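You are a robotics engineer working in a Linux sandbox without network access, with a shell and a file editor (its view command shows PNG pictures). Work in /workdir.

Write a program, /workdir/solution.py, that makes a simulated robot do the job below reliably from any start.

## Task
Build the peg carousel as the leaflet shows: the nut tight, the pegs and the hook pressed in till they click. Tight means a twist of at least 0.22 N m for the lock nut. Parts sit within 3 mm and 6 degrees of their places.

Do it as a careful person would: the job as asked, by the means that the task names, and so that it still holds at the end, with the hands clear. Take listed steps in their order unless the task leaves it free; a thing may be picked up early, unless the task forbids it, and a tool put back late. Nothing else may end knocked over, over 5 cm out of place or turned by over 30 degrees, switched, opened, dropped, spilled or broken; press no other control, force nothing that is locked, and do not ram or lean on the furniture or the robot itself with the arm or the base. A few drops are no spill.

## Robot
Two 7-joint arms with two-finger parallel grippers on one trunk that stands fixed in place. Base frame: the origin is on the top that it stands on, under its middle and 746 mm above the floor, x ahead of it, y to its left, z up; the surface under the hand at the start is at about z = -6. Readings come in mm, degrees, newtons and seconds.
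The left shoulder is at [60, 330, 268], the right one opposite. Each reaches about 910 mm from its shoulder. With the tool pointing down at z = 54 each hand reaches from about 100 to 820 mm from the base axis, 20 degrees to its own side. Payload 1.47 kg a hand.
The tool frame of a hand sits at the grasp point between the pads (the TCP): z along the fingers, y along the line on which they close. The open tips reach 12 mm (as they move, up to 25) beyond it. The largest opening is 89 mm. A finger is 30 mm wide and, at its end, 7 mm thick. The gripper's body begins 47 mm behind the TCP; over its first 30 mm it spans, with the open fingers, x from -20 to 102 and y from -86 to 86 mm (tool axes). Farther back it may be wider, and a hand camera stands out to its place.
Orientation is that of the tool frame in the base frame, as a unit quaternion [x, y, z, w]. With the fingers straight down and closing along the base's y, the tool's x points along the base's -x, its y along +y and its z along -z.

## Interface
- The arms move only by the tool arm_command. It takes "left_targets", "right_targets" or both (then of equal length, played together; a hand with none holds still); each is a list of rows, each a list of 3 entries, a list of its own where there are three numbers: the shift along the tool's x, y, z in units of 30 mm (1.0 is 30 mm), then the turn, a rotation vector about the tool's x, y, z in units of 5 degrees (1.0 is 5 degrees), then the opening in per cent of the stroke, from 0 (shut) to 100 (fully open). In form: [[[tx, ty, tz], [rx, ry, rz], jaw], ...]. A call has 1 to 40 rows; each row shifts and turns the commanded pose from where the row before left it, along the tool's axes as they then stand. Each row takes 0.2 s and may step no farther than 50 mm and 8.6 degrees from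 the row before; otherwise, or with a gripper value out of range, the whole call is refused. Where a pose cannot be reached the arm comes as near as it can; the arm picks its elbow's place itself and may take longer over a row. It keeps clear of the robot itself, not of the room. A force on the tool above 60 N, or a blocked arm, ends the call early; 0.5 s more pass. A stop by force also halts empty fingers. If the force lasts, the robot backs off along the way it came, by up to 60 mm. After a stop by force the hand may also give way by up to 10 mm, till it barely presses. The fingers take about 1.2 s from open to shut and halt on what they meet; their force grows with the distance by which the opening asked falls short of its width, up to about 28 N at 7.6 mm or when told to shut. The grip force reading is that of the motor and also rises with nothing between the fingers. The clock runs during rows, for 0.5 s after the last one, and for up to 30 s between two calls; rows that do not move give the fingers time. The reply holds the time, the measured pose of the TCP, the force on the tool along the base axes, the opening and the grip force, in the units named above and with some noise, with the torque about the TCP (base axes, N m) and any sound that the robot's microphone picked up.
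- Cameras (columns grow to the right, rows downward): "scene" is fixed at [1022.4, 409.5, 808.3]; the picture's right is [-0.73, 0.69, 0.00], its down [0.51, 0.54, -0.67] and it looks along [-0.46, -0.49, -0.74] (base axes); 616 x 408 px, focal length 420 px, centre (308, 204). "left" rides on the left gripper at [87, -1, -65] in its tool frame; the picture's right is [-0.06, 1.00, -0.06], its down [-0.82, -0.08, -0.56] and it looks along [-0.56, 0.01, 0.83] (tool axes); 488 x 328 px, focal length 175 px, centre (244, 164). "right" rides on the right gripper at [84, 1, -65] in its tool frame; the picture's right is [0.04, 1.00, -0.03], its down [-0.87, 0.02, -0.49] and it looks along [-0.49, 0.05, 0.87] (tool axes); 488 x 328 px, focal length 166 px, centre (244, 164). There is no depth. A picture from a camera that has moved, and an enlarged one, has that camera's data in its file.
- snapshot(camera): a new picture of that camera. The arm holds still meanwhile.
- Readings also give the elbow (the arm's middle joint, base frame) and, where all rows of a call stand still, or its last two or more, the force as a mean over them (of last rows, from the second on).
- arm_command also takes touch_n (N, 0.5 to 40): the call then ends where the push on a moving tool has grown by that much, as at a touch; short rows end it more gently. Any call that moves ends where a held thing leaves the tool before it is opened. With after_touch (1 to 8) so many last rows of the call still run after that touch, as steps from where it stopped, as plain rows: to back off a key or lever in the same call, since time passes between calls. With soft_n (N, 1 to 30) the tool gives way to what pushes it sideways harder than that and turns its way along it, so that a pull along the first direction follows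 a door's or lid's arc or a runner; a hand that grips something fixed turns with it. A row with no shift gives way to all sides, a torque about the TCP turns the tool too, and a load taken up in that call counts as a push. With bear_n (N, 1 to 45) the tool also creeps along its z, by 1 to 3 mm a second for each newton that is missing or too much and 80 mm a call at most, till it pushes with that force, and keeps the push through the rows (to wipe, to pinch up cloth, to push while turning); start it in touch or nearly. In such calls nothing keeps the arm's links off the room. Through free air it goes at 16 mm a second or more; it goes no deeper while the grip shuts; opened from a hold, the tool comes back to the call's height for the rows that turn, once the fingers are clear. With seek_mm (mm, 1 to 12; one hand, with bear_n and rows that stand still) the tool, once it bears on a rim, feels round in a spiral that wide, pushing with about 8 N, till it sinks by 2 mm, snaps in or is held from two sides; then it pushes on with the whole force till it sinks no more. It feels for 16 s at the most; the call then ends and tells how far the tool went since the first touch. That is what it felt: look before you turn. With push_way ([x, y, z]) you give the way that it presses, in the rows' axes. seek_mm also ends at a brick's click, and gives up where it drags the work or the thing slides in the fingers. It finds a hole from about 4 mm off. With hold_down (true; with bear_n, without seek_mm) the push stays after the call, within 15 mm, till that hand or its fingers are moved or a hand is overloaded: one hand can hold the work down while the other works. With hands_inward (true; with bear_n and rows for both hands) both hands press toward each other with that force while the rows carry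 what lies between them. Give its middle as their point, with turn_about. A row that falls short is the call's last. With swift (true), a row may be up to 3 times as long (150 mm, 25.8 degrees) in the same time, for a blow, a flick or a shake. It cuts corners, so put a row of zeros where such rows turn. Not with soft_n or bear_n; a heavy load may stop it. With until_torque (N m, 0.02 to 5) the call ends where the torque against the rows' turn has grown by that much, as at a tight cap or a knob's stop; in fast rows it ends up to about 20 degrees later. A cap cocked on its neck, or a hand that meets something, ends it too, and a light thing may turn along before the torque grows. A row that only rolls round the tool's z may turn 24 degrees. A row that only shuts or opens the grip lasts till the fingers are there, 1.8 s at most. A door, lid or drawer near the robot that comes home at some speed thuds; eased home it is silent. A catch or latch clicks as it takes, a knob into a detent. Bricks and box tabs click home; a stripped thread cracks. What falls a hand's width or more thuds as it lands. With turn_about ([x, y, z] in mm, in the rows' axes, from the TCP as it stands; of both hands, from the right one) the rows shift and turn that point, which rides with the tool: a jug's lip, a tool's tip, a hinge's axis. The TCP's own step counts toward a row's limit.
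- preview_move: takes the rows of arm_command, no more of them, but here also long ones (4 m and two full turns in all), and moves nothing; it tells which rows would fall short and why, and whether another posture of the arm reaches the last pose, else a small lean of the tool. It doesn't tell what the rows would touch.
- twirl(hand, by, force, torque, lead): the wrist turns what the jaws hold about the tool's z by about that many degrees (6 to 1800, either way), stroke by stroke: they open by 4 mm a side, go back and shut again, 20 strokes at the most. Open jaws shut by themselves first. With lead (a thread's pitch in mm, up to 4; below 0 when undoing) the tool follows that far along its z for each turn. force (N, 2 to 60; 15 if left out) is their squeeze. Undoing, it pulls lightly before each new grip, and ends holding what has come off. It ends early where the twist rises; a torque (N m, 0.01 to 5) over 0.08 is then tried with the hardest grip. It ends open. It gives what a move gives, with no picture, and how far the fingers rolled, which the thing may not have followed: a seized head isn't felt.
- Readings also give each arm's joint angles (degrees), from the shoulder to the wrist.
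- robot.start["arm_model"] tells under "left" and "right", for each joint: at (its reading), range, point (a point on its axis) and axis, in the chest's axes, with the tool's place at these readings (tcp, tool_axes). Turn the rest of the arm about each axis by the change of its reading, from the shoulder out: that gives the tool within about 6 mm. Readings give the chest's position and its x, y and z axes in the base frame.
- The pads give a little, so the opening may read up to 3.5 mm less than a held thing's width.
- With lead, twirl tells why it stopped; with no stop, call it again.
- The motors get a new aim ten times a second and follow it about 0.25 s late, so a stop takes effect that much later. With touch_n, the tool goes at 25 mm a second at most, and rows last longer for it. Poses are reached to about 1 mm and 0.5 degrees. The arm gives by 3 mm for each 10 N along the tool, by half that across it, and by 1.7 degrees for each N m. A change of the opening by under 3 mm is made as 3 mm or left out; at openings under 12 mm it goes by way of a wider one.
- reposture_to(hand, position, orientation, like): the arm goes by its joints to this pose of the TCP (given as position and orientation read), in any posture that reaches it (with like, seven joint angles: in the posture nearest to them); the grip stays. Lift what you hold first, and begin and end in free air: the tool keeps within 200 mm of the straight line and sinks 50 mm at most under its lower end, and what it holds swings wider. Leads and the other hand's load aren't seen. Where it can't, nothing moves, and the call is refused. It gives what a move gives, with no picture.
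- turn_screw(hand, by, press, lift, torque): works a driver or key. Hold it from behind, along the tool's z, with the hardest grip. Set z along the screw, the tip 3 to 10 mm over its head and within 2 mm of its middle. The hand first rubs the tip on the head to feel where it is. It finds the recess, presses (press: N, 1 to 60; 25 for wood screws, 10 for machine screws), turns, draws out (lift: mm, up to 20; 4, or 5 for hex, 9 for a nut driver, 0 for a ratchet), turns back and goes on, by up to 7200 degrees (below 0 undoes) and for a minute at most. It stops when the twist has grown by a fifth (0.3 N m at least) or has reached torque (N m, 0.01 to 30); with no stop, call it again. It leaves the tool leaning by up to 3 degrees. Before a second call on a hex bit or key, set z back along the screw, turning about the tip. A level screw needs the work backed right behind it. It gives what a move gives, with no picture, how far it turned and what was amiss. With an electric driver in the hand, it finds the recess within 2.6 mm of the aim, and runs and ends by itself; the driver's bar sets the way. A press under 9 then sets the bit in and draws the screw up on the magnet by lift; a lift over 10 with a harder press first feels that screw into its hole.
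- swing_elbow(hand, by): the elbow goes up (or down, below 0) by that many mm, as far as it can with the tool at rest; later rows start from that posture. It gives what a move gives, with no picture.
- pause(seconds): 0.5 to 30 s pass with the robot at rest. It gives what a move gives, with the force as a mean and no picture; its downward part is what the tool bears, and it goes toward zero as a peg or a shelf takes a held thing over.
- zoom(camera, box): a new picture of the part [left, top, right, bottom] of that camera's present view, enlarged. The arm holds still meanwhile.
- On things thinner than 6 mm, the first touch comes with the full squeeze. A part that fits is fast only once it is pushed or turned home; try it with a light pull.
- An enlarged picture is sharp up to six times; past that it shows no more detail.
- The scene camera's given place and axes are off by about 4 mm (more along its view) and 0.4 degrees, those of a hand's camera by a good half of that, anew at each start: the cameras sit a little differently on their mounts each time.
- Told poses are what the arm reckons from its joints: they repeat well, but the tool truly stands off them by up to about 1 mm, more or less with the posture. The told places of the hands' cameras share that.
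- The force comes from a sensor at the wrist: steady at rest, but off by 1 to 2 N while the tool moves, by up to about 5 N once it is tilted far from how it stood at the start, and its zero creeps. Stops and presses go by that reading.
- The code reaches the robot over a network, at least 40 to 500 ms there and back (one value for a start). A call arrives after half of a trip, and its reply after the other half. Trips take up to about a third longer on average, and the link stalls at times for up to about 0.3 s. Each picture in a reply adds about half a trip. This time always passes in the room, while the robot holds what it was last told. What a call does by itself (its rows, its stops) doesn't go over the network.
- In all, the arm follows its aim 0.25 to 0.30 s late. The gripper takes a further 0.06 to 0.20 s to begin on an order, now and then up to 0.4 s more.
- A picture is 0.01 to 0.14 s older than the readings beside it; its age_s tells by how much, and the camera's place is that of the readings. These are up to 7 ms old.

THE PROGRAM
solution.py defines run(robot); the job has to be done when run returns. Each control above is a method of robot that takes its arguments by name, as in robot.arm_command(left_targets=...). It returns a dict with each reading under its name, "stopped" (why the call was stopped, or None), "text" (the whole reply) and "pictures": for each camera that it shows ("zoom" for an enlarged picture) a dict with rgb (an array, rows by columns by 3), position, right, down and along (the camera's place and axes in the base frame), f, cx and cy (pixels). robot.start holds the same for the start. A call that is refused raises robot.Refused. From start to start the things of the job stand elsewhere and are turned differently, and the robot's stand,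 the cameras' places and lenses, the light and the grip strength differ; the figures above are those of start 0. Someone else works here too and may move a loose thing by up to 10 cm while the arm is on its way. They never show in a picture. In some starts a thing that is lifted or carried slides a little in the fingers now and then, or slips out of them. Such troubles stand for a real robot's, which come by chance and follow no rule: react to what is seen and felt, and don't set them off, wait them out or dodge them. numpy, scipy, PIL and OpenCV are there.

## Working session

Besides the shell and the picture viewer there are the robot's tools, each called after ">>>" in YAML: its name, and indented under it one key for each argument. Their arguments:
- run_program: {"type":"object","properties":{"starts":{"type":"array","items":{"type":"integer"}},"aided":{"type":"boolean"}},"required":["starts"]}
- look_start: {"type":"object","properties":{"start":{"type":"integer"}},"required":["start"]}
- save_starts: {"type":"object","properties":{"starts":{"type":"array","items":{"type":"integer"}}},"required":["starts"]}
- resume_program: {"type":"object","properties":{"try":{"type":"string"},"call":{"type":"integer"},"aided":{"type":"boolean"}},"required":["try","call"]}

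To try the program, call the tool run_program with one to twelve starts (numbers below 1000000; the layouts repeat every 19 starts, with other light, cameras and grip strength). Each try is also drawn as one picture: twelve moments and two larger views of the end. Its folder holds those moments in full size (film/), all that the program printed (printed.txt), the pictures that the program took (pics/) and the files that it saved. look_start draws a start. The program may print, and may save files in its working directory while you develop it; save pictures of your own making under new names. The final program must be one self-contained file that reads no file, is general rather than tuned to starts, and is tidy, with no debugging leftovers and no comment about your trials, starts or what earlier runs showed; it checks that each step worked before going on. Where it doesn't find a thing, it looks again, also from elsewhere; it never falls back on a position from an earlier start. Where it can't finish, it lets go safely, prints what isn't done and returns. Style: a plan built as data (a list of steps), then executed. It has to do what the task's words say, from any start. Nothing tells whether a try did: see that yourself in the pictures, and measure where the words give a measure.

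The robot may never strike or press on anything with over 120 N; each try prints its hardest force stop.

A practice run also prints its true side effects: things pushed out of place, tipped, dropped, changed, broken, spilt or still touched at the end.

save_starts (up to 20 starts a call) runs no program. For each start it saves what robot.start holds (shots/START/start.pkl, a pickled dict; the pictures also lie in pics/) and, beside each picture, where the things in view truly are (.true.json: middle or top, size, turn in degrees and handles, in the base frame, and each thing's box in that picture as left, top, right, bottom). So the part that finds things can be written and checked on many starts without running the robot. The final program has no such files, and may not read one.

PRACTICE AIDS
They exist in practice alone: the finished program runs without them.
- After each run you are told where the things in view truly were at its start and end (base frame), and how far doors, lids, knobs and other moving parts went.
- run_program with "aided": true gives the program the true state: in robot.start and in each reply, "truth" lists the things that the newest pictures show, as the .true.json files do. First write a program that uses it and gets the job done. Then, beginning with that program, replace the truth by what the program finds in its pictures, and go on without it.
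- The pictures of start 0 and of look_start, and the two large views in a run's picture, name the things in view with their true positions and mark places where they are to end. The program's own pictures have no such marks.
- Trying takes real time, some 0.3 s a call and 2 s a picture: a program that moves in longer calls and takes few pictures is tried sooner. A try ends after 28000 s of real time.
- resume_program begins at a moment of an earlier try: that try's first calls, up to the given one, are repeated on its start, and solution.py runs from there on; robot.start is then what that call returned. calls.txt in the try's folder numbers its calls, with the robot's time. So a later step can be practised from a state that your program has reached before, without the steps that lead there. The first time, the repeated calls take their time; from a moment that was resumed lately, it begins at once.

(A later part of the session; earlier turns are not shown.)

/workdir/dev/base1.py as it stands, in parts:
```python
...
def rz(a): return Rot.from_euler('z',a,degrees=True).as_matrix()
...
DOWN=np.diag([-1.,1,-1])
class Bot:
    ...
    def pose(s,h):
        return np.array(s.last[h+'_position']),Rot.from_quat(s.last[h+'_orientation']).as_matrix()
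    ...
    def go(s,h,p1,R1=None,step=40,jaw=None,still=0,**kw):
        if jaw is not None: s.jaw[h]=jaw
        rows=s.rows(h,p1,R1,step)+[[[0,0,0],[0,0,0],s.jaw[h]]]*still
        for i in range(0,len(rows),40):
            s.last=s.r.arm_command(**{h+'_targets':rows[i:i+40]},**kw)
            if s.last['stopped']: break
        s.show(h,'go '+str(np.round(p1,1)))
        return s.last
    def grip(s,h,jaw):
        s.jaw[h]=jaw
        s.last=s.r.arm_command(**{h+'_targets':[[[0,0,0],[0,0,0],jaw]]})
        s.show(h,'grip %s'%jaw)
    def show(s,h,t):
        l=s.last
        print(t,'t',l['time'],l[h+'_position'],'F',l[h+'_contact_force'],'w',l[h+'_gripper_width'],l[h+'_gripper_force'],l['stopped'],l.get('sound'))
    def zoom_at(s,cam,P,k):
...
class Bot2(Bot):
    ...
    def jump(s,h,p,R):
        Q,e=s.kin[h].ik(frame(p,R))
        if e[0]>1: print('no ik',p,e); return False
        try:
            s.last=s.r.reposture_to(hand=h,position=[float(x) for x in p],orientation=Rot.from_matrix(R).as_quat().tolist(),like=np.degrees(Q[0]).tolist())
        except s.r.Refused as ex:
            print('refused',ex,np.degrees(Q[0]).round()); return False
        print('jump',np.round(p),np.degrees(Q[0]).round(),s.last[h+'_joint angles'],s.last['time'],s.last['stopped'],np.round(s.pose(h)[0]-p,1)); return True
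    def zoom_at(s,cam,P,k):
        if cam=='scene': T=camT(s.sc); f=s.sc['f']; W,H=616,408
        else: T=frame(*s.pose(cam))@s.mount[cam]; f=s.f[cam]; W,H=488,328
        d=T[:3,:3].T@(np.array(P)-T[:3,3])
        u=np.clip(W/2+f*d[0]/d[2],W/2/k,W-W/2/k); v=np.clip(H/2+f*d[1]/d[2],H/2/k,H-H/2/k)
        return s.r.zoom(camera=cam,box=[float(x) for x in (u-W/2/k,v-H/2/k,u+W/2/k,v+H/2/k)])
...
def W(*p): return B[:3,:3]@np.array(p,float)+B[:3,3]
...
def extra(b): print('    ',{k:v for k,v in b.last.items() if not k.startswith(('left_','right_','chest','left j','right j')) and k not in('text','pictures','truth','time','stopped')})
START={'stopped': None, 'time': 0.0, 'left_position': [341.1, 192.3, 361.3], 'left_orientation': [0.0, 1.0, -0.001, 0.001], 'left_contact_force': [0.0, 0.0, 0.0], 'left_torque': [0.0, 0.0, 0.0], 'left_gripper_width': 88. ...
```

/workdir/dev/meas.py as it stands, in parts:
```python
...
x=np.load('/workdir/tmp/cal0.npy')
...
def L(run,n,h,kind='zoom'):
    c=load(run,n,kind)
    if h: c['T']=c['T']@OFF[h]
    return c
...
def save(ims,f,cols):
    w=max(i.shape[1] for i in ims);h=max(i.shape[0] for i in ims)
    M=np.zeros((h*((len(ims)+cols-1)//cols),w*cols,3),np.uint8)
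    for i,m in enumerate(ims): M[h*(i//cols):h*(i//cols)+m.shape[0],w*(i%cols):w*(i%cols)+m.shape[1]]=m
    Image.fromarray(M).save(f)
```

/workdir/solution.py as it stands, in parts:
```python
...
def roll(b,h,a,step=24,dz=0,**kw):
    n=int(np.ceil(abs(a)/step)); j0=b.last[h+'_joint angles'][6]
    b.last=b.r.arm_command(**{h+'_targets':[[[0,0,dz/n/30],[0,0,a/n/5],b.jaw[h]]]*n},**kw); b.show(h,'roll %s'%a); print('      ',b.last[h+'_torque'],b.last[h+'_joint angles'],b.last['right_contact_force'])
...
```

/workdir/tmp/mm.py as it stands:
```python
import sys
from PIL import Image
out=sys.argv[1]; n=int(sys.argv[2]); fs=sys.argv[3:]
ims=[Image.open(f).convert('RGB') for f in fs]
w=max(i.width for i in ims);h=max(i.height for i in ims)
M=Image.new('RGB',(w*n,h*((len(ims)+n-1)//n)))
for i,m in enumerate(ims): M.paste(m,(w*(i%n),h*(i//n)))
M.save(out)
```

View /workdir/tmp/a.png

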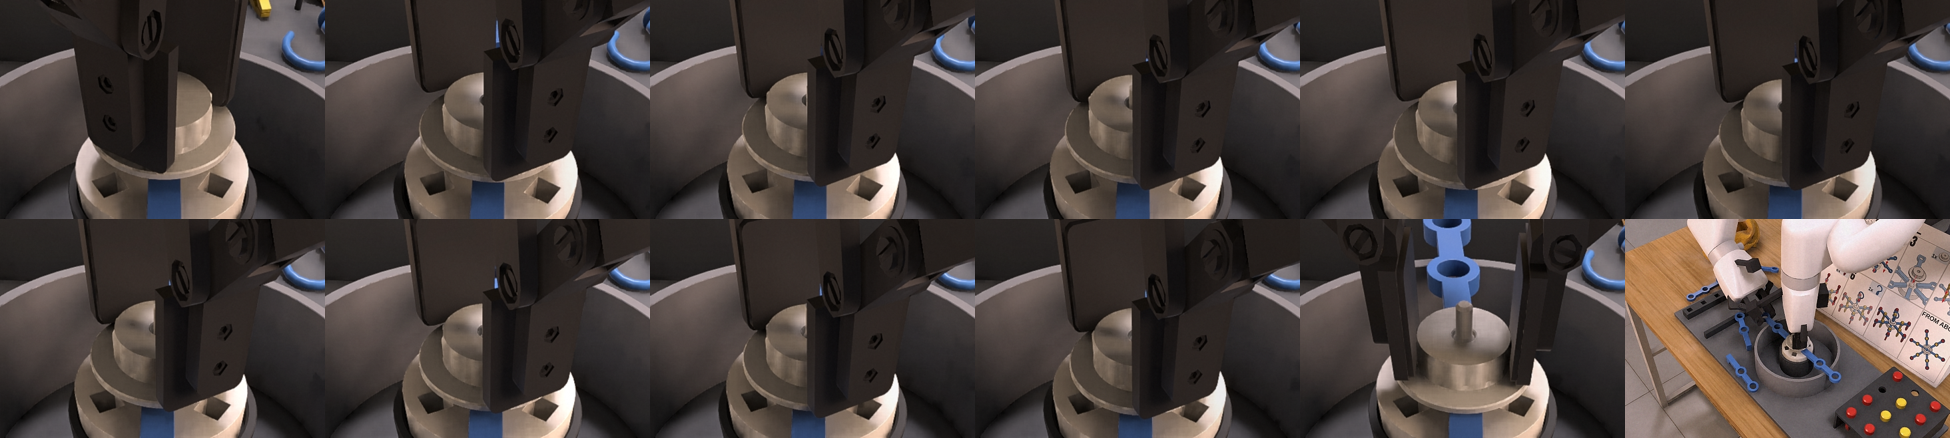

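```bash
cd /workdir
tail -2 runs/010_start0/calls.txt; sed -n '/^def roll/,/^def run/p' solution.py | head -n -1 >> dev/base1.py; cat dev/base1.py > solution.py; cat >> solution.py <<'E'
def arms(b):
    r=b.zoom_at('scene',W(0,0,10),4)
    A=[t for t in r['truth'] if 'arm' in t['name'] and t['centre'][2]>50]; print([(t['centre'],t['yaw'],t['tilt']) for t in A]); return A
def run(robot):
    t0=time.time()
    b=Bot2(robot,START); up=np.array([0,0,1.]); b.last=robot.pause(seconds=.5); b.jaw={'left':0,'right':30}
    h='left'
    for i in range(4):
        roll(b,h,240,step=12,bear_n=3,until_torque=.08)
        if b.last['stopped']: break
        b.grip(h,50); b.go(h,b.pose(h)[0]+up*1)
        roll(b,h,-240); b.grip(h,0)
    arms(b)
    for i in range(14):
        roll(b,h,3); extra(b)
        if abs(b.last[h+'_torque'][2])>.4: break
    arms(b)
    b.grip(h,50); b.go(h,b.pose(h)[0]+up*80)
    h='right'; p,R=b.pose(h); b.grip(h,42); b.go(h,p-R[:,2]*40); b.go(h,p-R[:,2]*50+80*up); b.jump('right',[400,-430,300],rz(180)@DOWN)
    print(time.time()-t0)
    h='left'
    for hole,r in (((248,12),48),((200,12),93)):
        R=rz(175.81)@DOWN; p=W(*hole,2+24.7)
        b.jump(h,p+70*up,R); b.grip(h,34); b.go(h,p+15*up,R); b.go(h,p,R,touch_n=5); b.grip(h,0); b.go(h,p+110*up,R)
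        t=max(arms(b),key=lambda t:t['centre'][1]); p=np.array(t['centre'])+rz(t['yaw'])@[r-50,0,0]; p[2]=66+8+2+24.7
        b.go(h,p+70*up,R); b.go(h,p+60*up,R); b.zoom_at(h,p,2.5); b.go(h,p-3*up,R,touch_n=3); extra(b)
        for i in range(8):
            b.last=robot.arm_command(left_targets=[[[0,0,2/30],[0,0,0],0]]); b.show(h,'push'); extra(b)
            if b.last['left_contact_force'][2]>40: break
        arms(b)
        b.grip(h,34); b.go(h,p+70*up,R); b.zoom_at(h,p-25*up,4)
        print(time.time()-t0)
E
```

```text
109 202.2 s arm_command
110 202.5 s zoom
```

>>> resume_program:
  try: "010_start0"
  call: 109
  aided: true

```text
start 0: the program ran to its end; ended at 290 s after 65 calls; force stops 0; side effects: none; picture: runs/011_start0/film.png
truly, at the start (base frame, mm): carousel arm middle [629.0, -293.0, 20.0], turned 86.0 degrees; carousel arm middle [657.0, -101.0, 11.0], turned 84.0 degrees; carousel arm middle [572.0, -192.0, 19.0], turned -118.0 degrees; carousel arm middle [503.0, -284.0, 20.0], turned 86.0 degrees; carousel arm middle [374.0, -357.0, 0.0], turned 136.0 degrees; carousel arm middle [538.0, -400.0, 5.0], turned -3.0 degrees; hanging peg middle [704.0, 224.0, 8.0], turned 49.0 degrees; hanging peg middle [548.0, 209.0, 45.0], turned 79.0 degrees; hanging peg middle [635.0, 237.0, 14.0], turned -80.0 degrees; hanging peg middle [552.0, 257.0, 45.0], turned 139.0 degrees; hanging peg middle [598.0, 253.0, 45.0], turned 70.0 degrees; hanging peg middle [502.0, 212.0, 45.0], turned 84.0 degrees; hanging peg middle [506.0, 260.0, 45.0], turned -81.0 degrees; hanging peg middle [453.0, 168.0, 45.0], turned 89.0 degrees; hanging peg middle [594.0, 205.0, 45.0], turned 45.0 degrees; hanging peg middle [545.0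, 161.0, 45.0], turned -171.0 degrees
truly, at the end (base frame, mm): carousel arm middle [557.0, 32.0, 62.0], turned 79.0 degrees; carousel arm middle [657.0, -101.0, 11.0], turned 84.0 degrees; carousel arm middle [572.0, -192.0, 19.0], turned -118.0 degrees; carousel arm middle [532.0, -111.0, 62.0], turned -97.0 degrees; carousel arm middle [374.0, -357.0, 0.0], turned 136.0 degrees; carousel arm middle [538.0, -400.0, 5.0], turned -3.0 degrees; hanging peg middle [704.0, 224.0, 8.0], turned 49.0 degrees; hanging peg middle [557.0, 29.0, 53.0], turned 76.0 degrees; hanging peg middle [635.0, 237.0, 14.0], turned -80.0 degrees; hanging peg middle [552.0, 257.0, 45.0], turned 139.0 degrees; hanging peg middle [598.0, 253.0, 45.0], turned 70.0 degrees; hanging peg middle [503.0, 212.0, 45.0], turned 84.0 degrees; hanging peg middle [506.0, 260.0, 45.0], turned -81.0 degrees; hanging peg middle [453.0, 168.0, 45.0], turned 89.0 degrees; hanging peg middle [594.0, 205.0, 45.0], turned 45.0 degrees; hanging peg middle [565.0, 75.0, 54.0], turned -172.0 degrees
7, 29.5, 99.9] F [-4.5, 2.5, 21.6] w 19.3 27.7 None None
     {'heard': 'snap'}
[([555.0, 32.0, 62.0], 81.0, 1), ([536.0, -111.0, 62.0], -95.0, 0)]
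grip 34 t 258.4 [553.9, 29.6, 99.6] F [0.5, -0.4, 0.0] w 30.5 0.1 None None
go [550.8  31.  170.7] t 259.6 [548.0, 32.2, 155.8] F [-0.1, -0.9, -0.5] w 30.0 0.0 None None
150.2663049697876
jump [545. 161. 163.] [ 19.  12.   0. 113.   0.  55.  15.] [15.8, 12.5, 3.9, 112.7, -1.2, 55.0, 15.9] 262.2 None [ 0.5 -2.1 -0.5]
grip 34 t 264.0 [545.1, 160.9, 162.5] F [-0.1, 0.0, -0.2] w 30.5 0.0 None None
go [544.9 161.1 107.7] t 265.2 [545.0, 160.8, 107.8] F [1.1, -0.5, -0.1] w 30.5 0.0 None None
go [544.9 161.1  92.7] t 266.6 [544.6, 161.5, 92.9] F [0.5, -0.6, 0.0] w 30.5 0.0 None None
grip 0 t 268.3 [544.4, 161.5, 92.7] F [0.4, -0.7, -0.2] w 19.3 28.3 None None
go [544.9 161.1 202.7] t 269.8 [544.2, 161.2, 202.4] F [0.1, -0.7, -0.5] w 19.3 28.1 None None
[([554.0, 33.0, 62.0], 81.0, 0), ([535.0, -111.0, 62.0], -95.0, 0)]
go [560.7  75.5 170.7] t 271.6 [562.5, 75.3, 172.1] F [0.7, -0.3, 0.2] w 19.3 28.0 None None
go [560.7  75.5 160.7] t 272.7 [559.8, 75.5, 160.5] F [0.4, -0.6, 0.0] w 19.3 27.9 None None
go [560.7  75.5  97.7] t 276.7 [561.3, 74.5, 101.5] F [0.0, -0.5, 0.7] w 19.3 28.0 stopped in row 2 (left hand): the force on the tool changed by as much as was asked; the commanded pose now lies on the row's line, as far along as the tool got None
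     {'stopped in row 2 (left hand)': "the force on the tool changed by as much as was asked; the commanded pose now lies on the row's line, as far along as the tool got"}
push t 277.8 [561.3, 74.7, 101.2] F [-0.7, -0.2, 3.6] w 19.3 27.7 None None
     {}
push t 278.8 [561.7, 74.8, 100.6] F [-0.5, -0.3, 4.9] w 19.3 28.1 None None
     {}
push t 279.8 [562.0, 75.0, 99.7] F [0.0, 0.5, 6.4] w 19.3 27.6 None None
     {}
push t 280.9 [562.6, 74.8, 99.2] F [-0.6, 1.1, 8.5] w 19.3 28.2 None None
     {}
push t 282.0 [562.9, 75.0, 98.5] F [-0.8, 0.9, 10.7] w 19.3 28.1 None None
     {}
push t 283.0 [563.3, 74.8, 98.3] F [-0.7, 1.8, 12.5] w 19.3 28.0 None None
     {}
push t 284.1 [563.9, 74.9, 97.6] F [-0.9, 1.8, 13.9] w 19.3 28.1 None None
     {}
push t 285.1 [564.4, 75.2, 97.4] F [-2.2, 3.2, 17.2] w 19.6 28.4 None None
     {}
[([555.0, 31.0, 66.0], 77.0, 10), ([527.0, -109.0, 91.0], -99.0, 10)]
grip 34 t 288.1 [564.8, 74.7, 101.2] F [0.5, -0.6, -0.2] w 30.5 0.0 None None
go [560.7  75.5 170.7] t 289.5 [556.6, 75.0, 155.5] F [0.3, 0.0, 0.0] w 30.5 0.1 None None
215.98067092895508
```

```bash
cd /workdir; grep -v '^ *{}' runs/011_start0/printed.txt | cut -c1-150 | head -34; cd runs/011_start0/pics;  python3 ../../../tmp/mm.py ../../../tmp/a.png 3 $(ls *zoom.png | tail -7 | sed '4d')
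```

```text
roll 240 t 208.8 [542.3, -40.0, 101.5] F [0.0, -0.9, 1.3] w 36.1 28.4 stopped in row 19 (left hand): the torque grew by the amount asked; the commande
       [0.11, 0.06, -0.1] [16.4, 36.9, 26.7, 90.7, -18.6, 56.8, -68.4] [0.6, 0.6, 1.2]
[([542.0, 33.0, 62.0], 90.0, 0), ([538.0, -112.0, 62.0], -93.0, 0)]
roll 3 t 210.3 [543.4, -38.9, 101.5] F [0.6, -0.4, 0.1] w 36.1 27.8 None None
       [0.07, 0.05, 0.03] [16.0, 37.1, 27.1, 90.6, -18.9, 56.9, -70.7] [-0.4, 0.9, 0.9]
roll 3 t 211.3 [543.3, -39.1, 101.5] F [0.9, -0.3, 0.3] w 36.1 27.8 None None
       [0.09, 0.05, 0.04] [15.6, 37.2, 27.6, 90.5, -19.4, 57.0, -73.6] [-0.6, 0.7, 1.0]
roll 3 t 212.5 [543.7, -39.3, 101.6] F [1.8, -0.4, 0.0] w 36.1 28.2 None None
       [0.1, -0.06, 0.28] [15.3, 37.4, 28.0, 90.4, -19.8, 57.1, -75.9] [-2.6, 1.0, 1.1]
roll 3 t 213.6 [543.7, -39.7, 101.7] F [2.9, -0.8, -0.2] w 35.6 28.0 None None
       [0.11, -0.08, 0.32] [14.9, 37.3, 28.5, 90.7, -20.3, 56.9, -78.4] [-3.0, 0.9, 1.0]
roll 3 t 214.6 [543.4, -39.2, 101.7] F [2.7, -1.5, 0.0] w 35.6 27.9 None None
       [0.1, -0.05, 0.3] [14.1, 37.4, 29.3, 91.0, -20.4, 56.7, -81.5] [-2.6, 1.5, 1.1]
roll 3 t 215.7 [542.8, -39.8, 101.7] F [1.9, -1.3, 0.0] w 35.3 27.9 None None
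       [0.08, 0.0, 0.18] [13.9, 37.7, 29.8, 90.7, -20.9, 57.1, -84.2] [-1.5, 1.7, 0.8]
roll 3 t 216.7 [543.6, -39.8, 101.7] F [2.0, -1.2, -0.1] w 34.7 28.2 None None
       [0.09, -0.03, 0.25] [13.6, 37.9, 30.3, 90.6, -21.4, 57.2, -87.0] [-2.2, 1.7, 1.1]
roll 3 t 217.7 [543.6, -39.8, 101.7] F [1.5, -0.7, 0.2] w 34.7 27.7 None None
       [0.11, 0.08, 0.38] [13.2, 38.0, 30.7, 90.5, -21.7, 57.3, -89.4] [-3.1, 1.7, 1.3]
roll 3 t 218.7 [543.6, -39.6, 101.8] F [1.3, -1.3, -0.1] w 34.7 28.0 None None
       [0.08, 0.03, 0.41] [12.8, 38.1, 31.3, 90.5, -22.2, 57.4, -92.3] [-3.4, 1.8, 1.4]
[([553.0, 33.0, 62.0], 83.0, 0), ([535.0, -111.0, 62.0], -95.0, 0)]
grip 50 t 220.7 [543.2, -39.3, 101.5] F [0.1, -0.6, -0.1] w 44.0 0.0 None None
go [543.2 -39.3 181.5] t 222.0 [543.2, -39.2, 182.3] F [0.2, -0.2, 0.3] w 44.0 0.1 None None
grip 42 t 223.4 [532.4, -166.7, 76.3] F [0.1, 0.7, 0.6] w 36.7 0.1 None None
go [ 530.  -201.1   96.4] t 225.3 [530.0, -201.0, 96.7] F [0.0, 0.8, 0.7] w 36.7 0.1 None None
go [ 529.4 -209.7  181.4] t 226.7 [529.4, -209.4, 181.3] F [0.1, 0.5, 0.5] w 36.7 0.2 None None
jump [ 400 -430  300] [-16. -24.   0. 129.  -0.  76. -16.] [-16.0, -24.1, -0.3, 128.6, -0.1, 75.8, -16.2] 230.0 None [ 0.1  0.7 -0.3]
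82.25520730018616
jump [548. 209. 163.] [ 14.  10.   0. 116.   0.  54.  10.] [10.5, 10.2, 3.6, 115.6, -0.8, 54.2, 10.5] 233.1 None [-0.3  0.4  0.5]
grip 34 t 234.5 [548.1, 208.9, 163.0] F [0.2, -0.5, -0.3] w 30.0 0.1 None None
go [548.4 208.9 107.7] t 235.7 [548.6, 209.2, 107.9] F [0.4, -0.4, -0.1] w 30.0 0.0 None None
go [548.4 208.9  92.7] t 237.2 [548.3, 209.0, 91.8] F [-0.1, -0.5, 0.3] w 30.0 0.0 None None
grip 0 t 238.8 [548.4, 209.0, 92.1] F [0.0, -0.5, 0.5] w 19.3 27.8 None None
```

View /workdir/tmp/a.png

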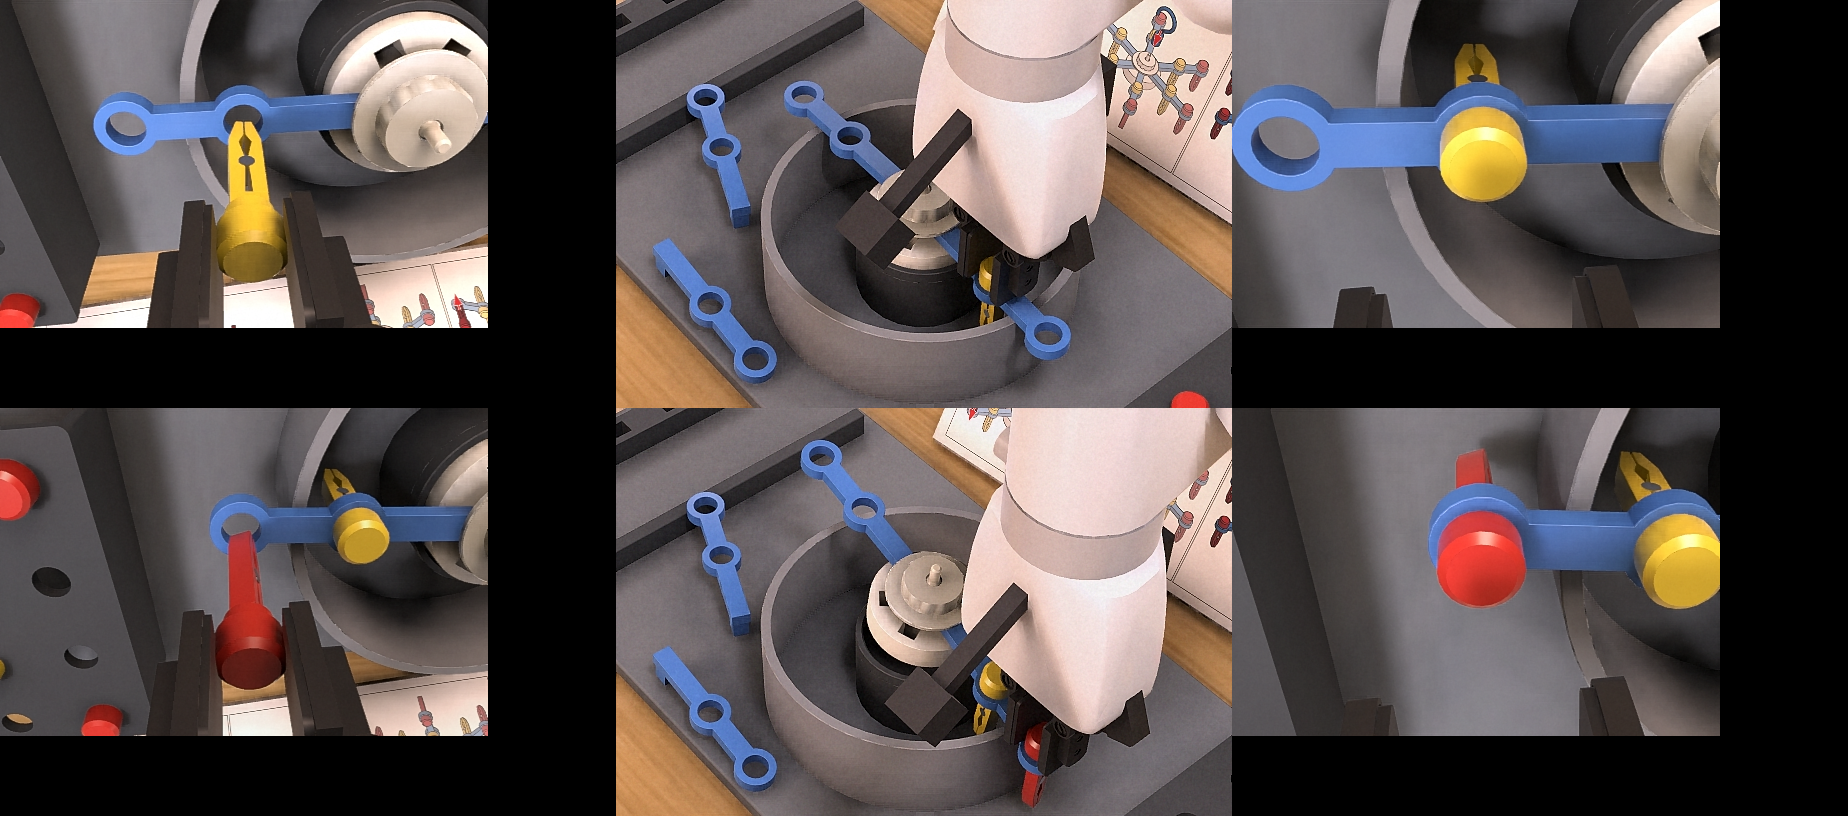

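```bash
cd /workdir; grep -v '^ *{}' runs/011_start0/printed.txt | cut -c1-130 | sed -n '36,56p'
```

```text
[([551.0, 33.0, 62.0], 84.0, 0), ([536.0, -111.0, 62.0], -94.0, 0)]
go [550.8  31.  170.7] t 242.5 [551.2, 30.8, 170.9] F [0.0, -0.2, 0.0] w 19.3 27.4 None None
go [550.8  31.  160.7] t 243.5 [550.8, 30.6, 160.4] F [0.4, -0.8, 0.2] w 19.3 27.9 None None
go [550.8  31.   97.7] t 247.5 [550.2, 31.5, 101.3] F [-0.1, -1.0, 0.9] w 19.3 27.9 stopped in row 2 (left hand): the force on the
     {'stopped in row 2 (left hand)': "the force on the tool changed by as much as was asked; the commanded pose now lies on the r
push t 248.7 [550.8, 31.1, 101.1] F [-0.6, -0.4, 3.3] w 19.3 28.2 None None
push t 249.7 [551.5, 30.7, 101.3] F [-1.6, 0.2, 6.4] w 19.3 27.8 None None
push t 250.9 [551.9, 30.5, 101.2] F [-2.1, 0.5, 9.1] w 19.3 27.8 None None
push t 251.9 [552.0, 30.4, 101.2] F [-2.6, 0.4, 11.6] w 19.3 28.0 None None
push t 252.9 [552.5, 30.0, 101.0] F [-3.2, 1.7, 14.7] w 19.3 28.3 None None
push t 254.0 [553.4, 29.7, 100.8] F [-3.2, 2.0, 17.4] w 19.3 28.0 None None
push t 255.1 [553.8, 29.5, 100.7] F [-4.6, 2.6, 20.6] w 19.3 27.6 None None
push t 256.1 [553.7, 29.5, 99.9] F [-4.5, 2.5, 21.6] w 19.3 27.7 None None
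     {'heard': 'snap'}
[([555.0, 32.0, 62.0], 81.0, 1), ([536.0, -111.0, 62.0], -95.0, 0)]
grip 34 t 258.4 [553.9, 29.6, 99.6] F [0.5, -0.4, 0.0] w 30.5 0.1 None None
go [550.8  31.  170.7] t 259.6 [548.0, 32.2, 155.8] F [-0.1, -0.9, -0.5] w 30.0 0.0 None None
150.2663049697876
jump [545. 161. 163.] [ 19.  12.   0. 113.   0.  55.  15.] [15.8, 12.5, 3.9, 112.7, -1.2, 55.0, 15.9] 262.2 None [ 0.5 -2.1 -0.5]
grip 34 t 264.0 [545.1, 160.9, 162.5] F [-0.1, 0.0, -0.2] w 30.5 0.0 None None
go [544.9 161.1 107.7] t 265.2 [545.0, 160.8, 107.8] F [1.1, -0.5, -0.1] w 30.5 0.0 None None
```

```bash
cd /workdir
cd dev; python3 - <<'E'
from meas import *
a=L('007_start0',25,'right');b=L('007_start0',51,'left');c=L('006_start0',121,None)
save([cv2.resize(x['rgb'],None,fx=1.25,fy=1.25) for x in (a,b)]+[c['rgb']],'../tmp/a.png',3)
E
```

```text
(no output)
```

View /workdir/tmp/a.png

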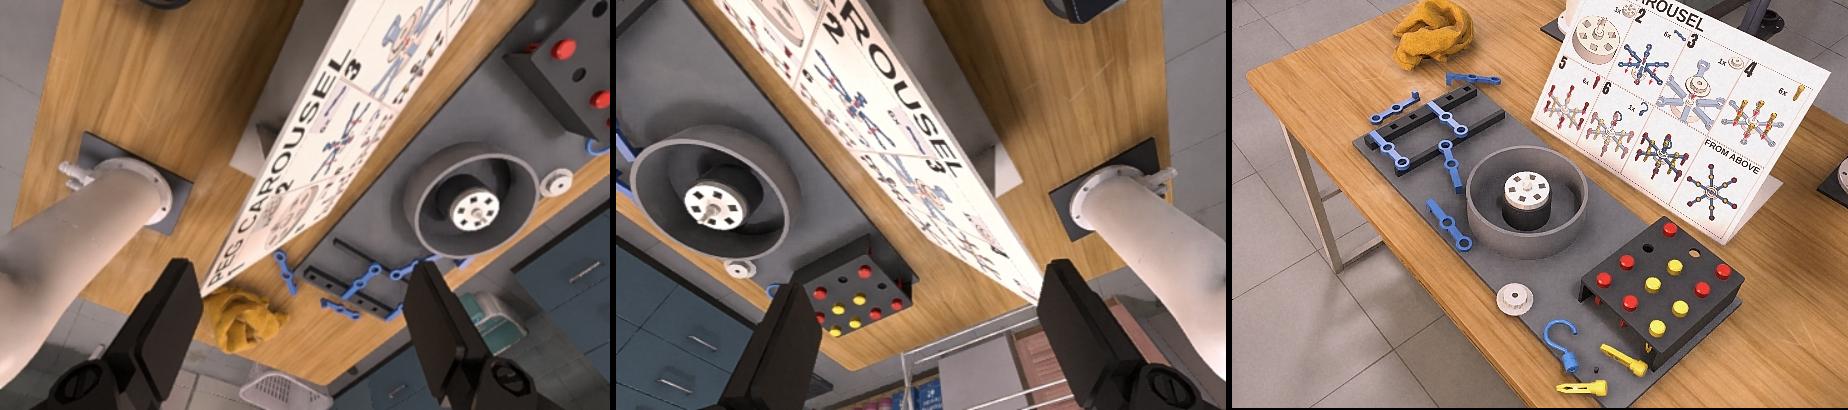

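```bash
cd /workdir && ls && wc -l dev/*.py && cat dev/base0.py
```

```text
dev
pics
runs
shots
solution.py
start0
tmp
  116 dev/base0.py
  125 dev/base1.py
   66 dev/cal0.py
   67 dev/cal1.py
   24 dev/meas.py
  398 total
import numpy as np, time, pickle
from scipy.spatial.transform import Rotation as Rot
def rz(a): return Rot.from_euler('z',a,degrees=True).as_matrix()
def ry(a): return Rot.from_euler('y',a,degrees=True).as_matrix()
def rx(a): return Rot.from_euler('x',a,degrees=True).as_matrix()
DOWN=np.diag([-1.,1,-1])
class Bot:
    def __init__(s,robot):
        s.r=robot; s.last=robot.start; s.jaw={'left':100,'right':100}
    def pose(s,h):
        return np.array(s.last[h+'_position']),Rot.from_quat(s.last[h+'_orientation']).as_matrix()
    def rows(s,h,p1,R1,step=40,jaw=None):
        p,R=s.pose(h)
        if R1 is None: R1=R
        p1=np.array(p1,float)
        rv=Rot.from_matrix(R.T@R1).as_rotvec()
        n=max(1,int(np.ceil(np.linalg.norm(p1-p)/step)),int(np.ceil(np.degrees(np.linalg.norm(rv))/8)))
        out=[]
        for i in range(n):
            Ri=R@Rot.from_rotvec(rv*i/n).as_matrix()
            out.append([(Ri.T@(p1-p)/n/30).tolist(),(np.degrees(rv)/n/5).tolist(),s.jaw[h]])
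        return out
    def go(s,h,p1,R1=None,step=40,jaw=None,still=0,**kw):
        if jaw is not None: s.jaw[h]=jaw
        rows=s.rows(h,p1,R1,step)+[[[0,0,0],[0,0,0],s.jaw[h]]]*still
        for i in range(0,len(rows),40):
            s.last=s.r.arm_command(**{h+'_targets':rows[i:i+40]},**kw)
            if s.last['stopped']: break
        s.show(h,'go '+str(np.round(p1,1)))
        return s.last
    def grip(s,h,jaw):
        s.jaw[h]=jaw
        s.last=s.r.arm_command(**{h+'_targets':[[[0,0,0],[0,0,0],jaw]]})
        s.show(h,'grip %s'%jaw)
    def show(s,h,t):
        l=s.last
        print(t,'t',l['time'],l[h+'_position'],'F',l[h+'_contact_force'],'w',l[h+'_gripper_width'],l[h+'_gripper_force'],l['stopped'],l.get('sound'))
    def zoom_at(s,cam,P,k):
        if cam=='scene': c=s.r.start['pictures']['scene'] if 'scene' in s.r.start['pictures'] else s.scene()
        else: c=s.r.snapshot(camera=cam)['pictures'][cam]
        d=np.array(P)-c['position']; z=d@c['along']
        u=c['cx']+c['f']*(d@c['right'])/z; v=c['cy']+c['f']*(d@c['down'])/z
        H,W=c['rgb'].shape[:2]
        u=np.clip(u,W/2/k,W-W/2/k); v=np.clip(v,H/2/k,H-H/2/k)
        r=s.r.zoom(camera=cam,box=[float(x) for x in (u-W/2/k,v-H/2/k,u+W/2/k,v+H/2/k)])
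        return r
    def scene(s):
        if not hasattr(s,'sc'): s.sc=s.r.snapshot(camera='scene')['pictures']['scene']
        return s.sc
def skew(a): return np.array([[0,-a[2],a[1]],[a[2],0,-a[0]],[-a[1],a[0],0.]])
def frame(p=(0,0,0),R=np.eye(3)):
    T=np.eye(4); T[:3,:3]=R; T[:3,3]=p; return T
class Kin:
    def __init__(s,start,h):
        m=start['arm_model'][h]; C=np.array(start['chest axes']).T; c=np.array(start['chest position'])
        s.at=np.radians(m['at']); s.lo,s.hi=np.radians(m['range']).T
        s.pt=np.array(m['point'])@C.T+c; ax=np.array(m['axis'])@C.T; s.ax=ax/np.linalg.norm(ax,axis=1)[:,None]
        s.T0=frame(start[h+'_position'],Rot.from_quat(start[h+'_orientation']).as_matrix())
        s.K=[skew(a) for a in s.ax]
    def fk(s,Q):
        n=len(Q); R=np.tile(np.eye(3),(n,1,1)); t=np.zeros((n,3)); P=np.zeros((n,7,3)); A=np.zeros((n,7,3))
        for j in range(7):
            P[:,j]=R@s.pt[j]+t; A[:,j]=R@s.ax[j]
            a=(Q[:,j]-s.at[j])[:,None,None]
            R=R@(np.eye(3)+np.sin(a)*s.K[j]+(1-np.cos(a))*(s.K[j]@s.K[j]))
            t=P[:,j]-R@s.pt[j]
        T=np.tile(np.eye(4),(n,1,1)); T[:,:3,:3]=R; T[:,:3,3]=t
        return T@s.T0,P,A
    def ik(s,G,seed=None,it=40):
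        G=np.array(G).reshape(-1,4,4); n=len(G)
        if seed is None:
            w=G[:,:3,3]-247*G[:,:3,2]-s.pt[0]
            Q=np.tile(np.radians([0,10,0,80,0,70,0.]),(n,1)); Q[:,0]=np.arctan2(w[:,1],w[:,0])*s.ax[0,2]
            T=s.fk(Q)[0]; D=T[:,:3,:3].transpose(0,2,1)@G[:,:3,:3]
            Q[:,6]=np.arctan2(D[:,1,0]-D[:,0,1],D[:,0,0]+D[:,1,1])*np.sign(s.ax[6]@s.T0[:3,2])
        else: Q=np.array(seed,float).reshape(-1,7)*np.ones((n,1))
        for i in range(it):
            T,P,A=s.fk(Q)
            e=np.c_[(G[:,:3,3]-T[:,:3,3])/300,Rot.from_matrix(G[:,:3,:3]@T[:,:3,:3].transpose(0,2,1)).as_rotvec()]
            J=np.concatenate([np.cross(A,T[:,None,:3,3]-P)/300,A],2)
            z=-Q*np.array([0,0,.3,0,.1,0,0])*(seed is None and i<it-10)
            e2=e-np.einsum('njk,nj->nk',J,z)
            d=z+np.einsum('njk,nk->nj',J,np.linalg.solve(J.transpose(0,2,1)@J+2e-3*np.eye(6),e2[...,None])[...,0])
            Q=Q+d/np.maximum(1,np.abs(d).max(1)/.3)[:,None]
            Q[:,6]=(Q[:,6]+np.pi)%(2*np.pi)-np.pi
            Q[:,:6]=np.clip(Q[:,:6],s.lo[:6],s.hi[:6])
        return Q,np.linalg.norm(e,axis=1)*300
def camT(c): return frame(c['position'],np.c_[c['right'],c['down'],c['along']])
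class Bot2(Bot):
    def __init__(s,robot,start=None):
        super().__init__(robot); st=start or robot.start
        s.kin={h:Kin(st,h) for h in ('left','right')}
        s.mount={h:np.linalg.inv(s.kin[h].T0)@camT(st['pictures'][h]) for h in s.kin}
        s.f={h:st['pictures'][h]['f'] for h in s.kin}; s.sc=st['pictures']['scene']
    def jump(s,h,p,R):
        Q,e=s.kin[h].ik(frame(p,R))
        if e[0]>1: print('no ik',p,e); return False
        try:
            s.last=s.r.reposture_to(hand=h,position=[float(x) for x in p],orientation=Rot.from_matrix(R).as_quat().tolist(),like=np.degrees(Q[0]).tolist())
        except s.r.Refused as ex:
            print('refused',ex,np.degrees(Q[0]).round()); return False
        print('jump',np.round(p),np.degrees(Q[0]).round(),s.last[h+'_joint angles'],s.last['time'],s.last['stopped'],np.round(s.pose(h)[0]-p,1)); return True
    def zoom_at(s,cam,P,k):
        if cam=='scene': T=camT(s.sc); f=s.sc['f']; W,H=616,408
        else: T=frame(*s.pose(cam))@s.mount[cam]; f=s.f[cam]; W,H=488,328
        d=T[:3,:3].T@(np.array(P)-T[:3,3])
        u=np.clip(W/2+f*d[0]/d[2],W/2/k,W-W/2/k); v=np.clip(H/2+f*d[1]/d[2],H/2/k,H-H/2/k)
        return s.r.zoom(camera=cam,box=[float(x) for x in (u-W/2/k,v-H/2/k,u+W/2/k,v+H/2/k)])
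    def view(s,h,P,yaw,tilt,local,k):
        R=rz(yaw)@DOWN@ry(tilt)
        p=np.array(P)-R@np.array(local)
        cur=s.pose(h)[0]
        if cur[2]<170: s.go(h,[cur[0],cur[1],180])
        if s.jump(h,[p[0],p[1],max(p[2],180)],R):
            if p[2]<180: s.go(h,p,R); print('   ',s.last[h+'_joint angles'])
            return s.zoom_at(h,P,k)
```

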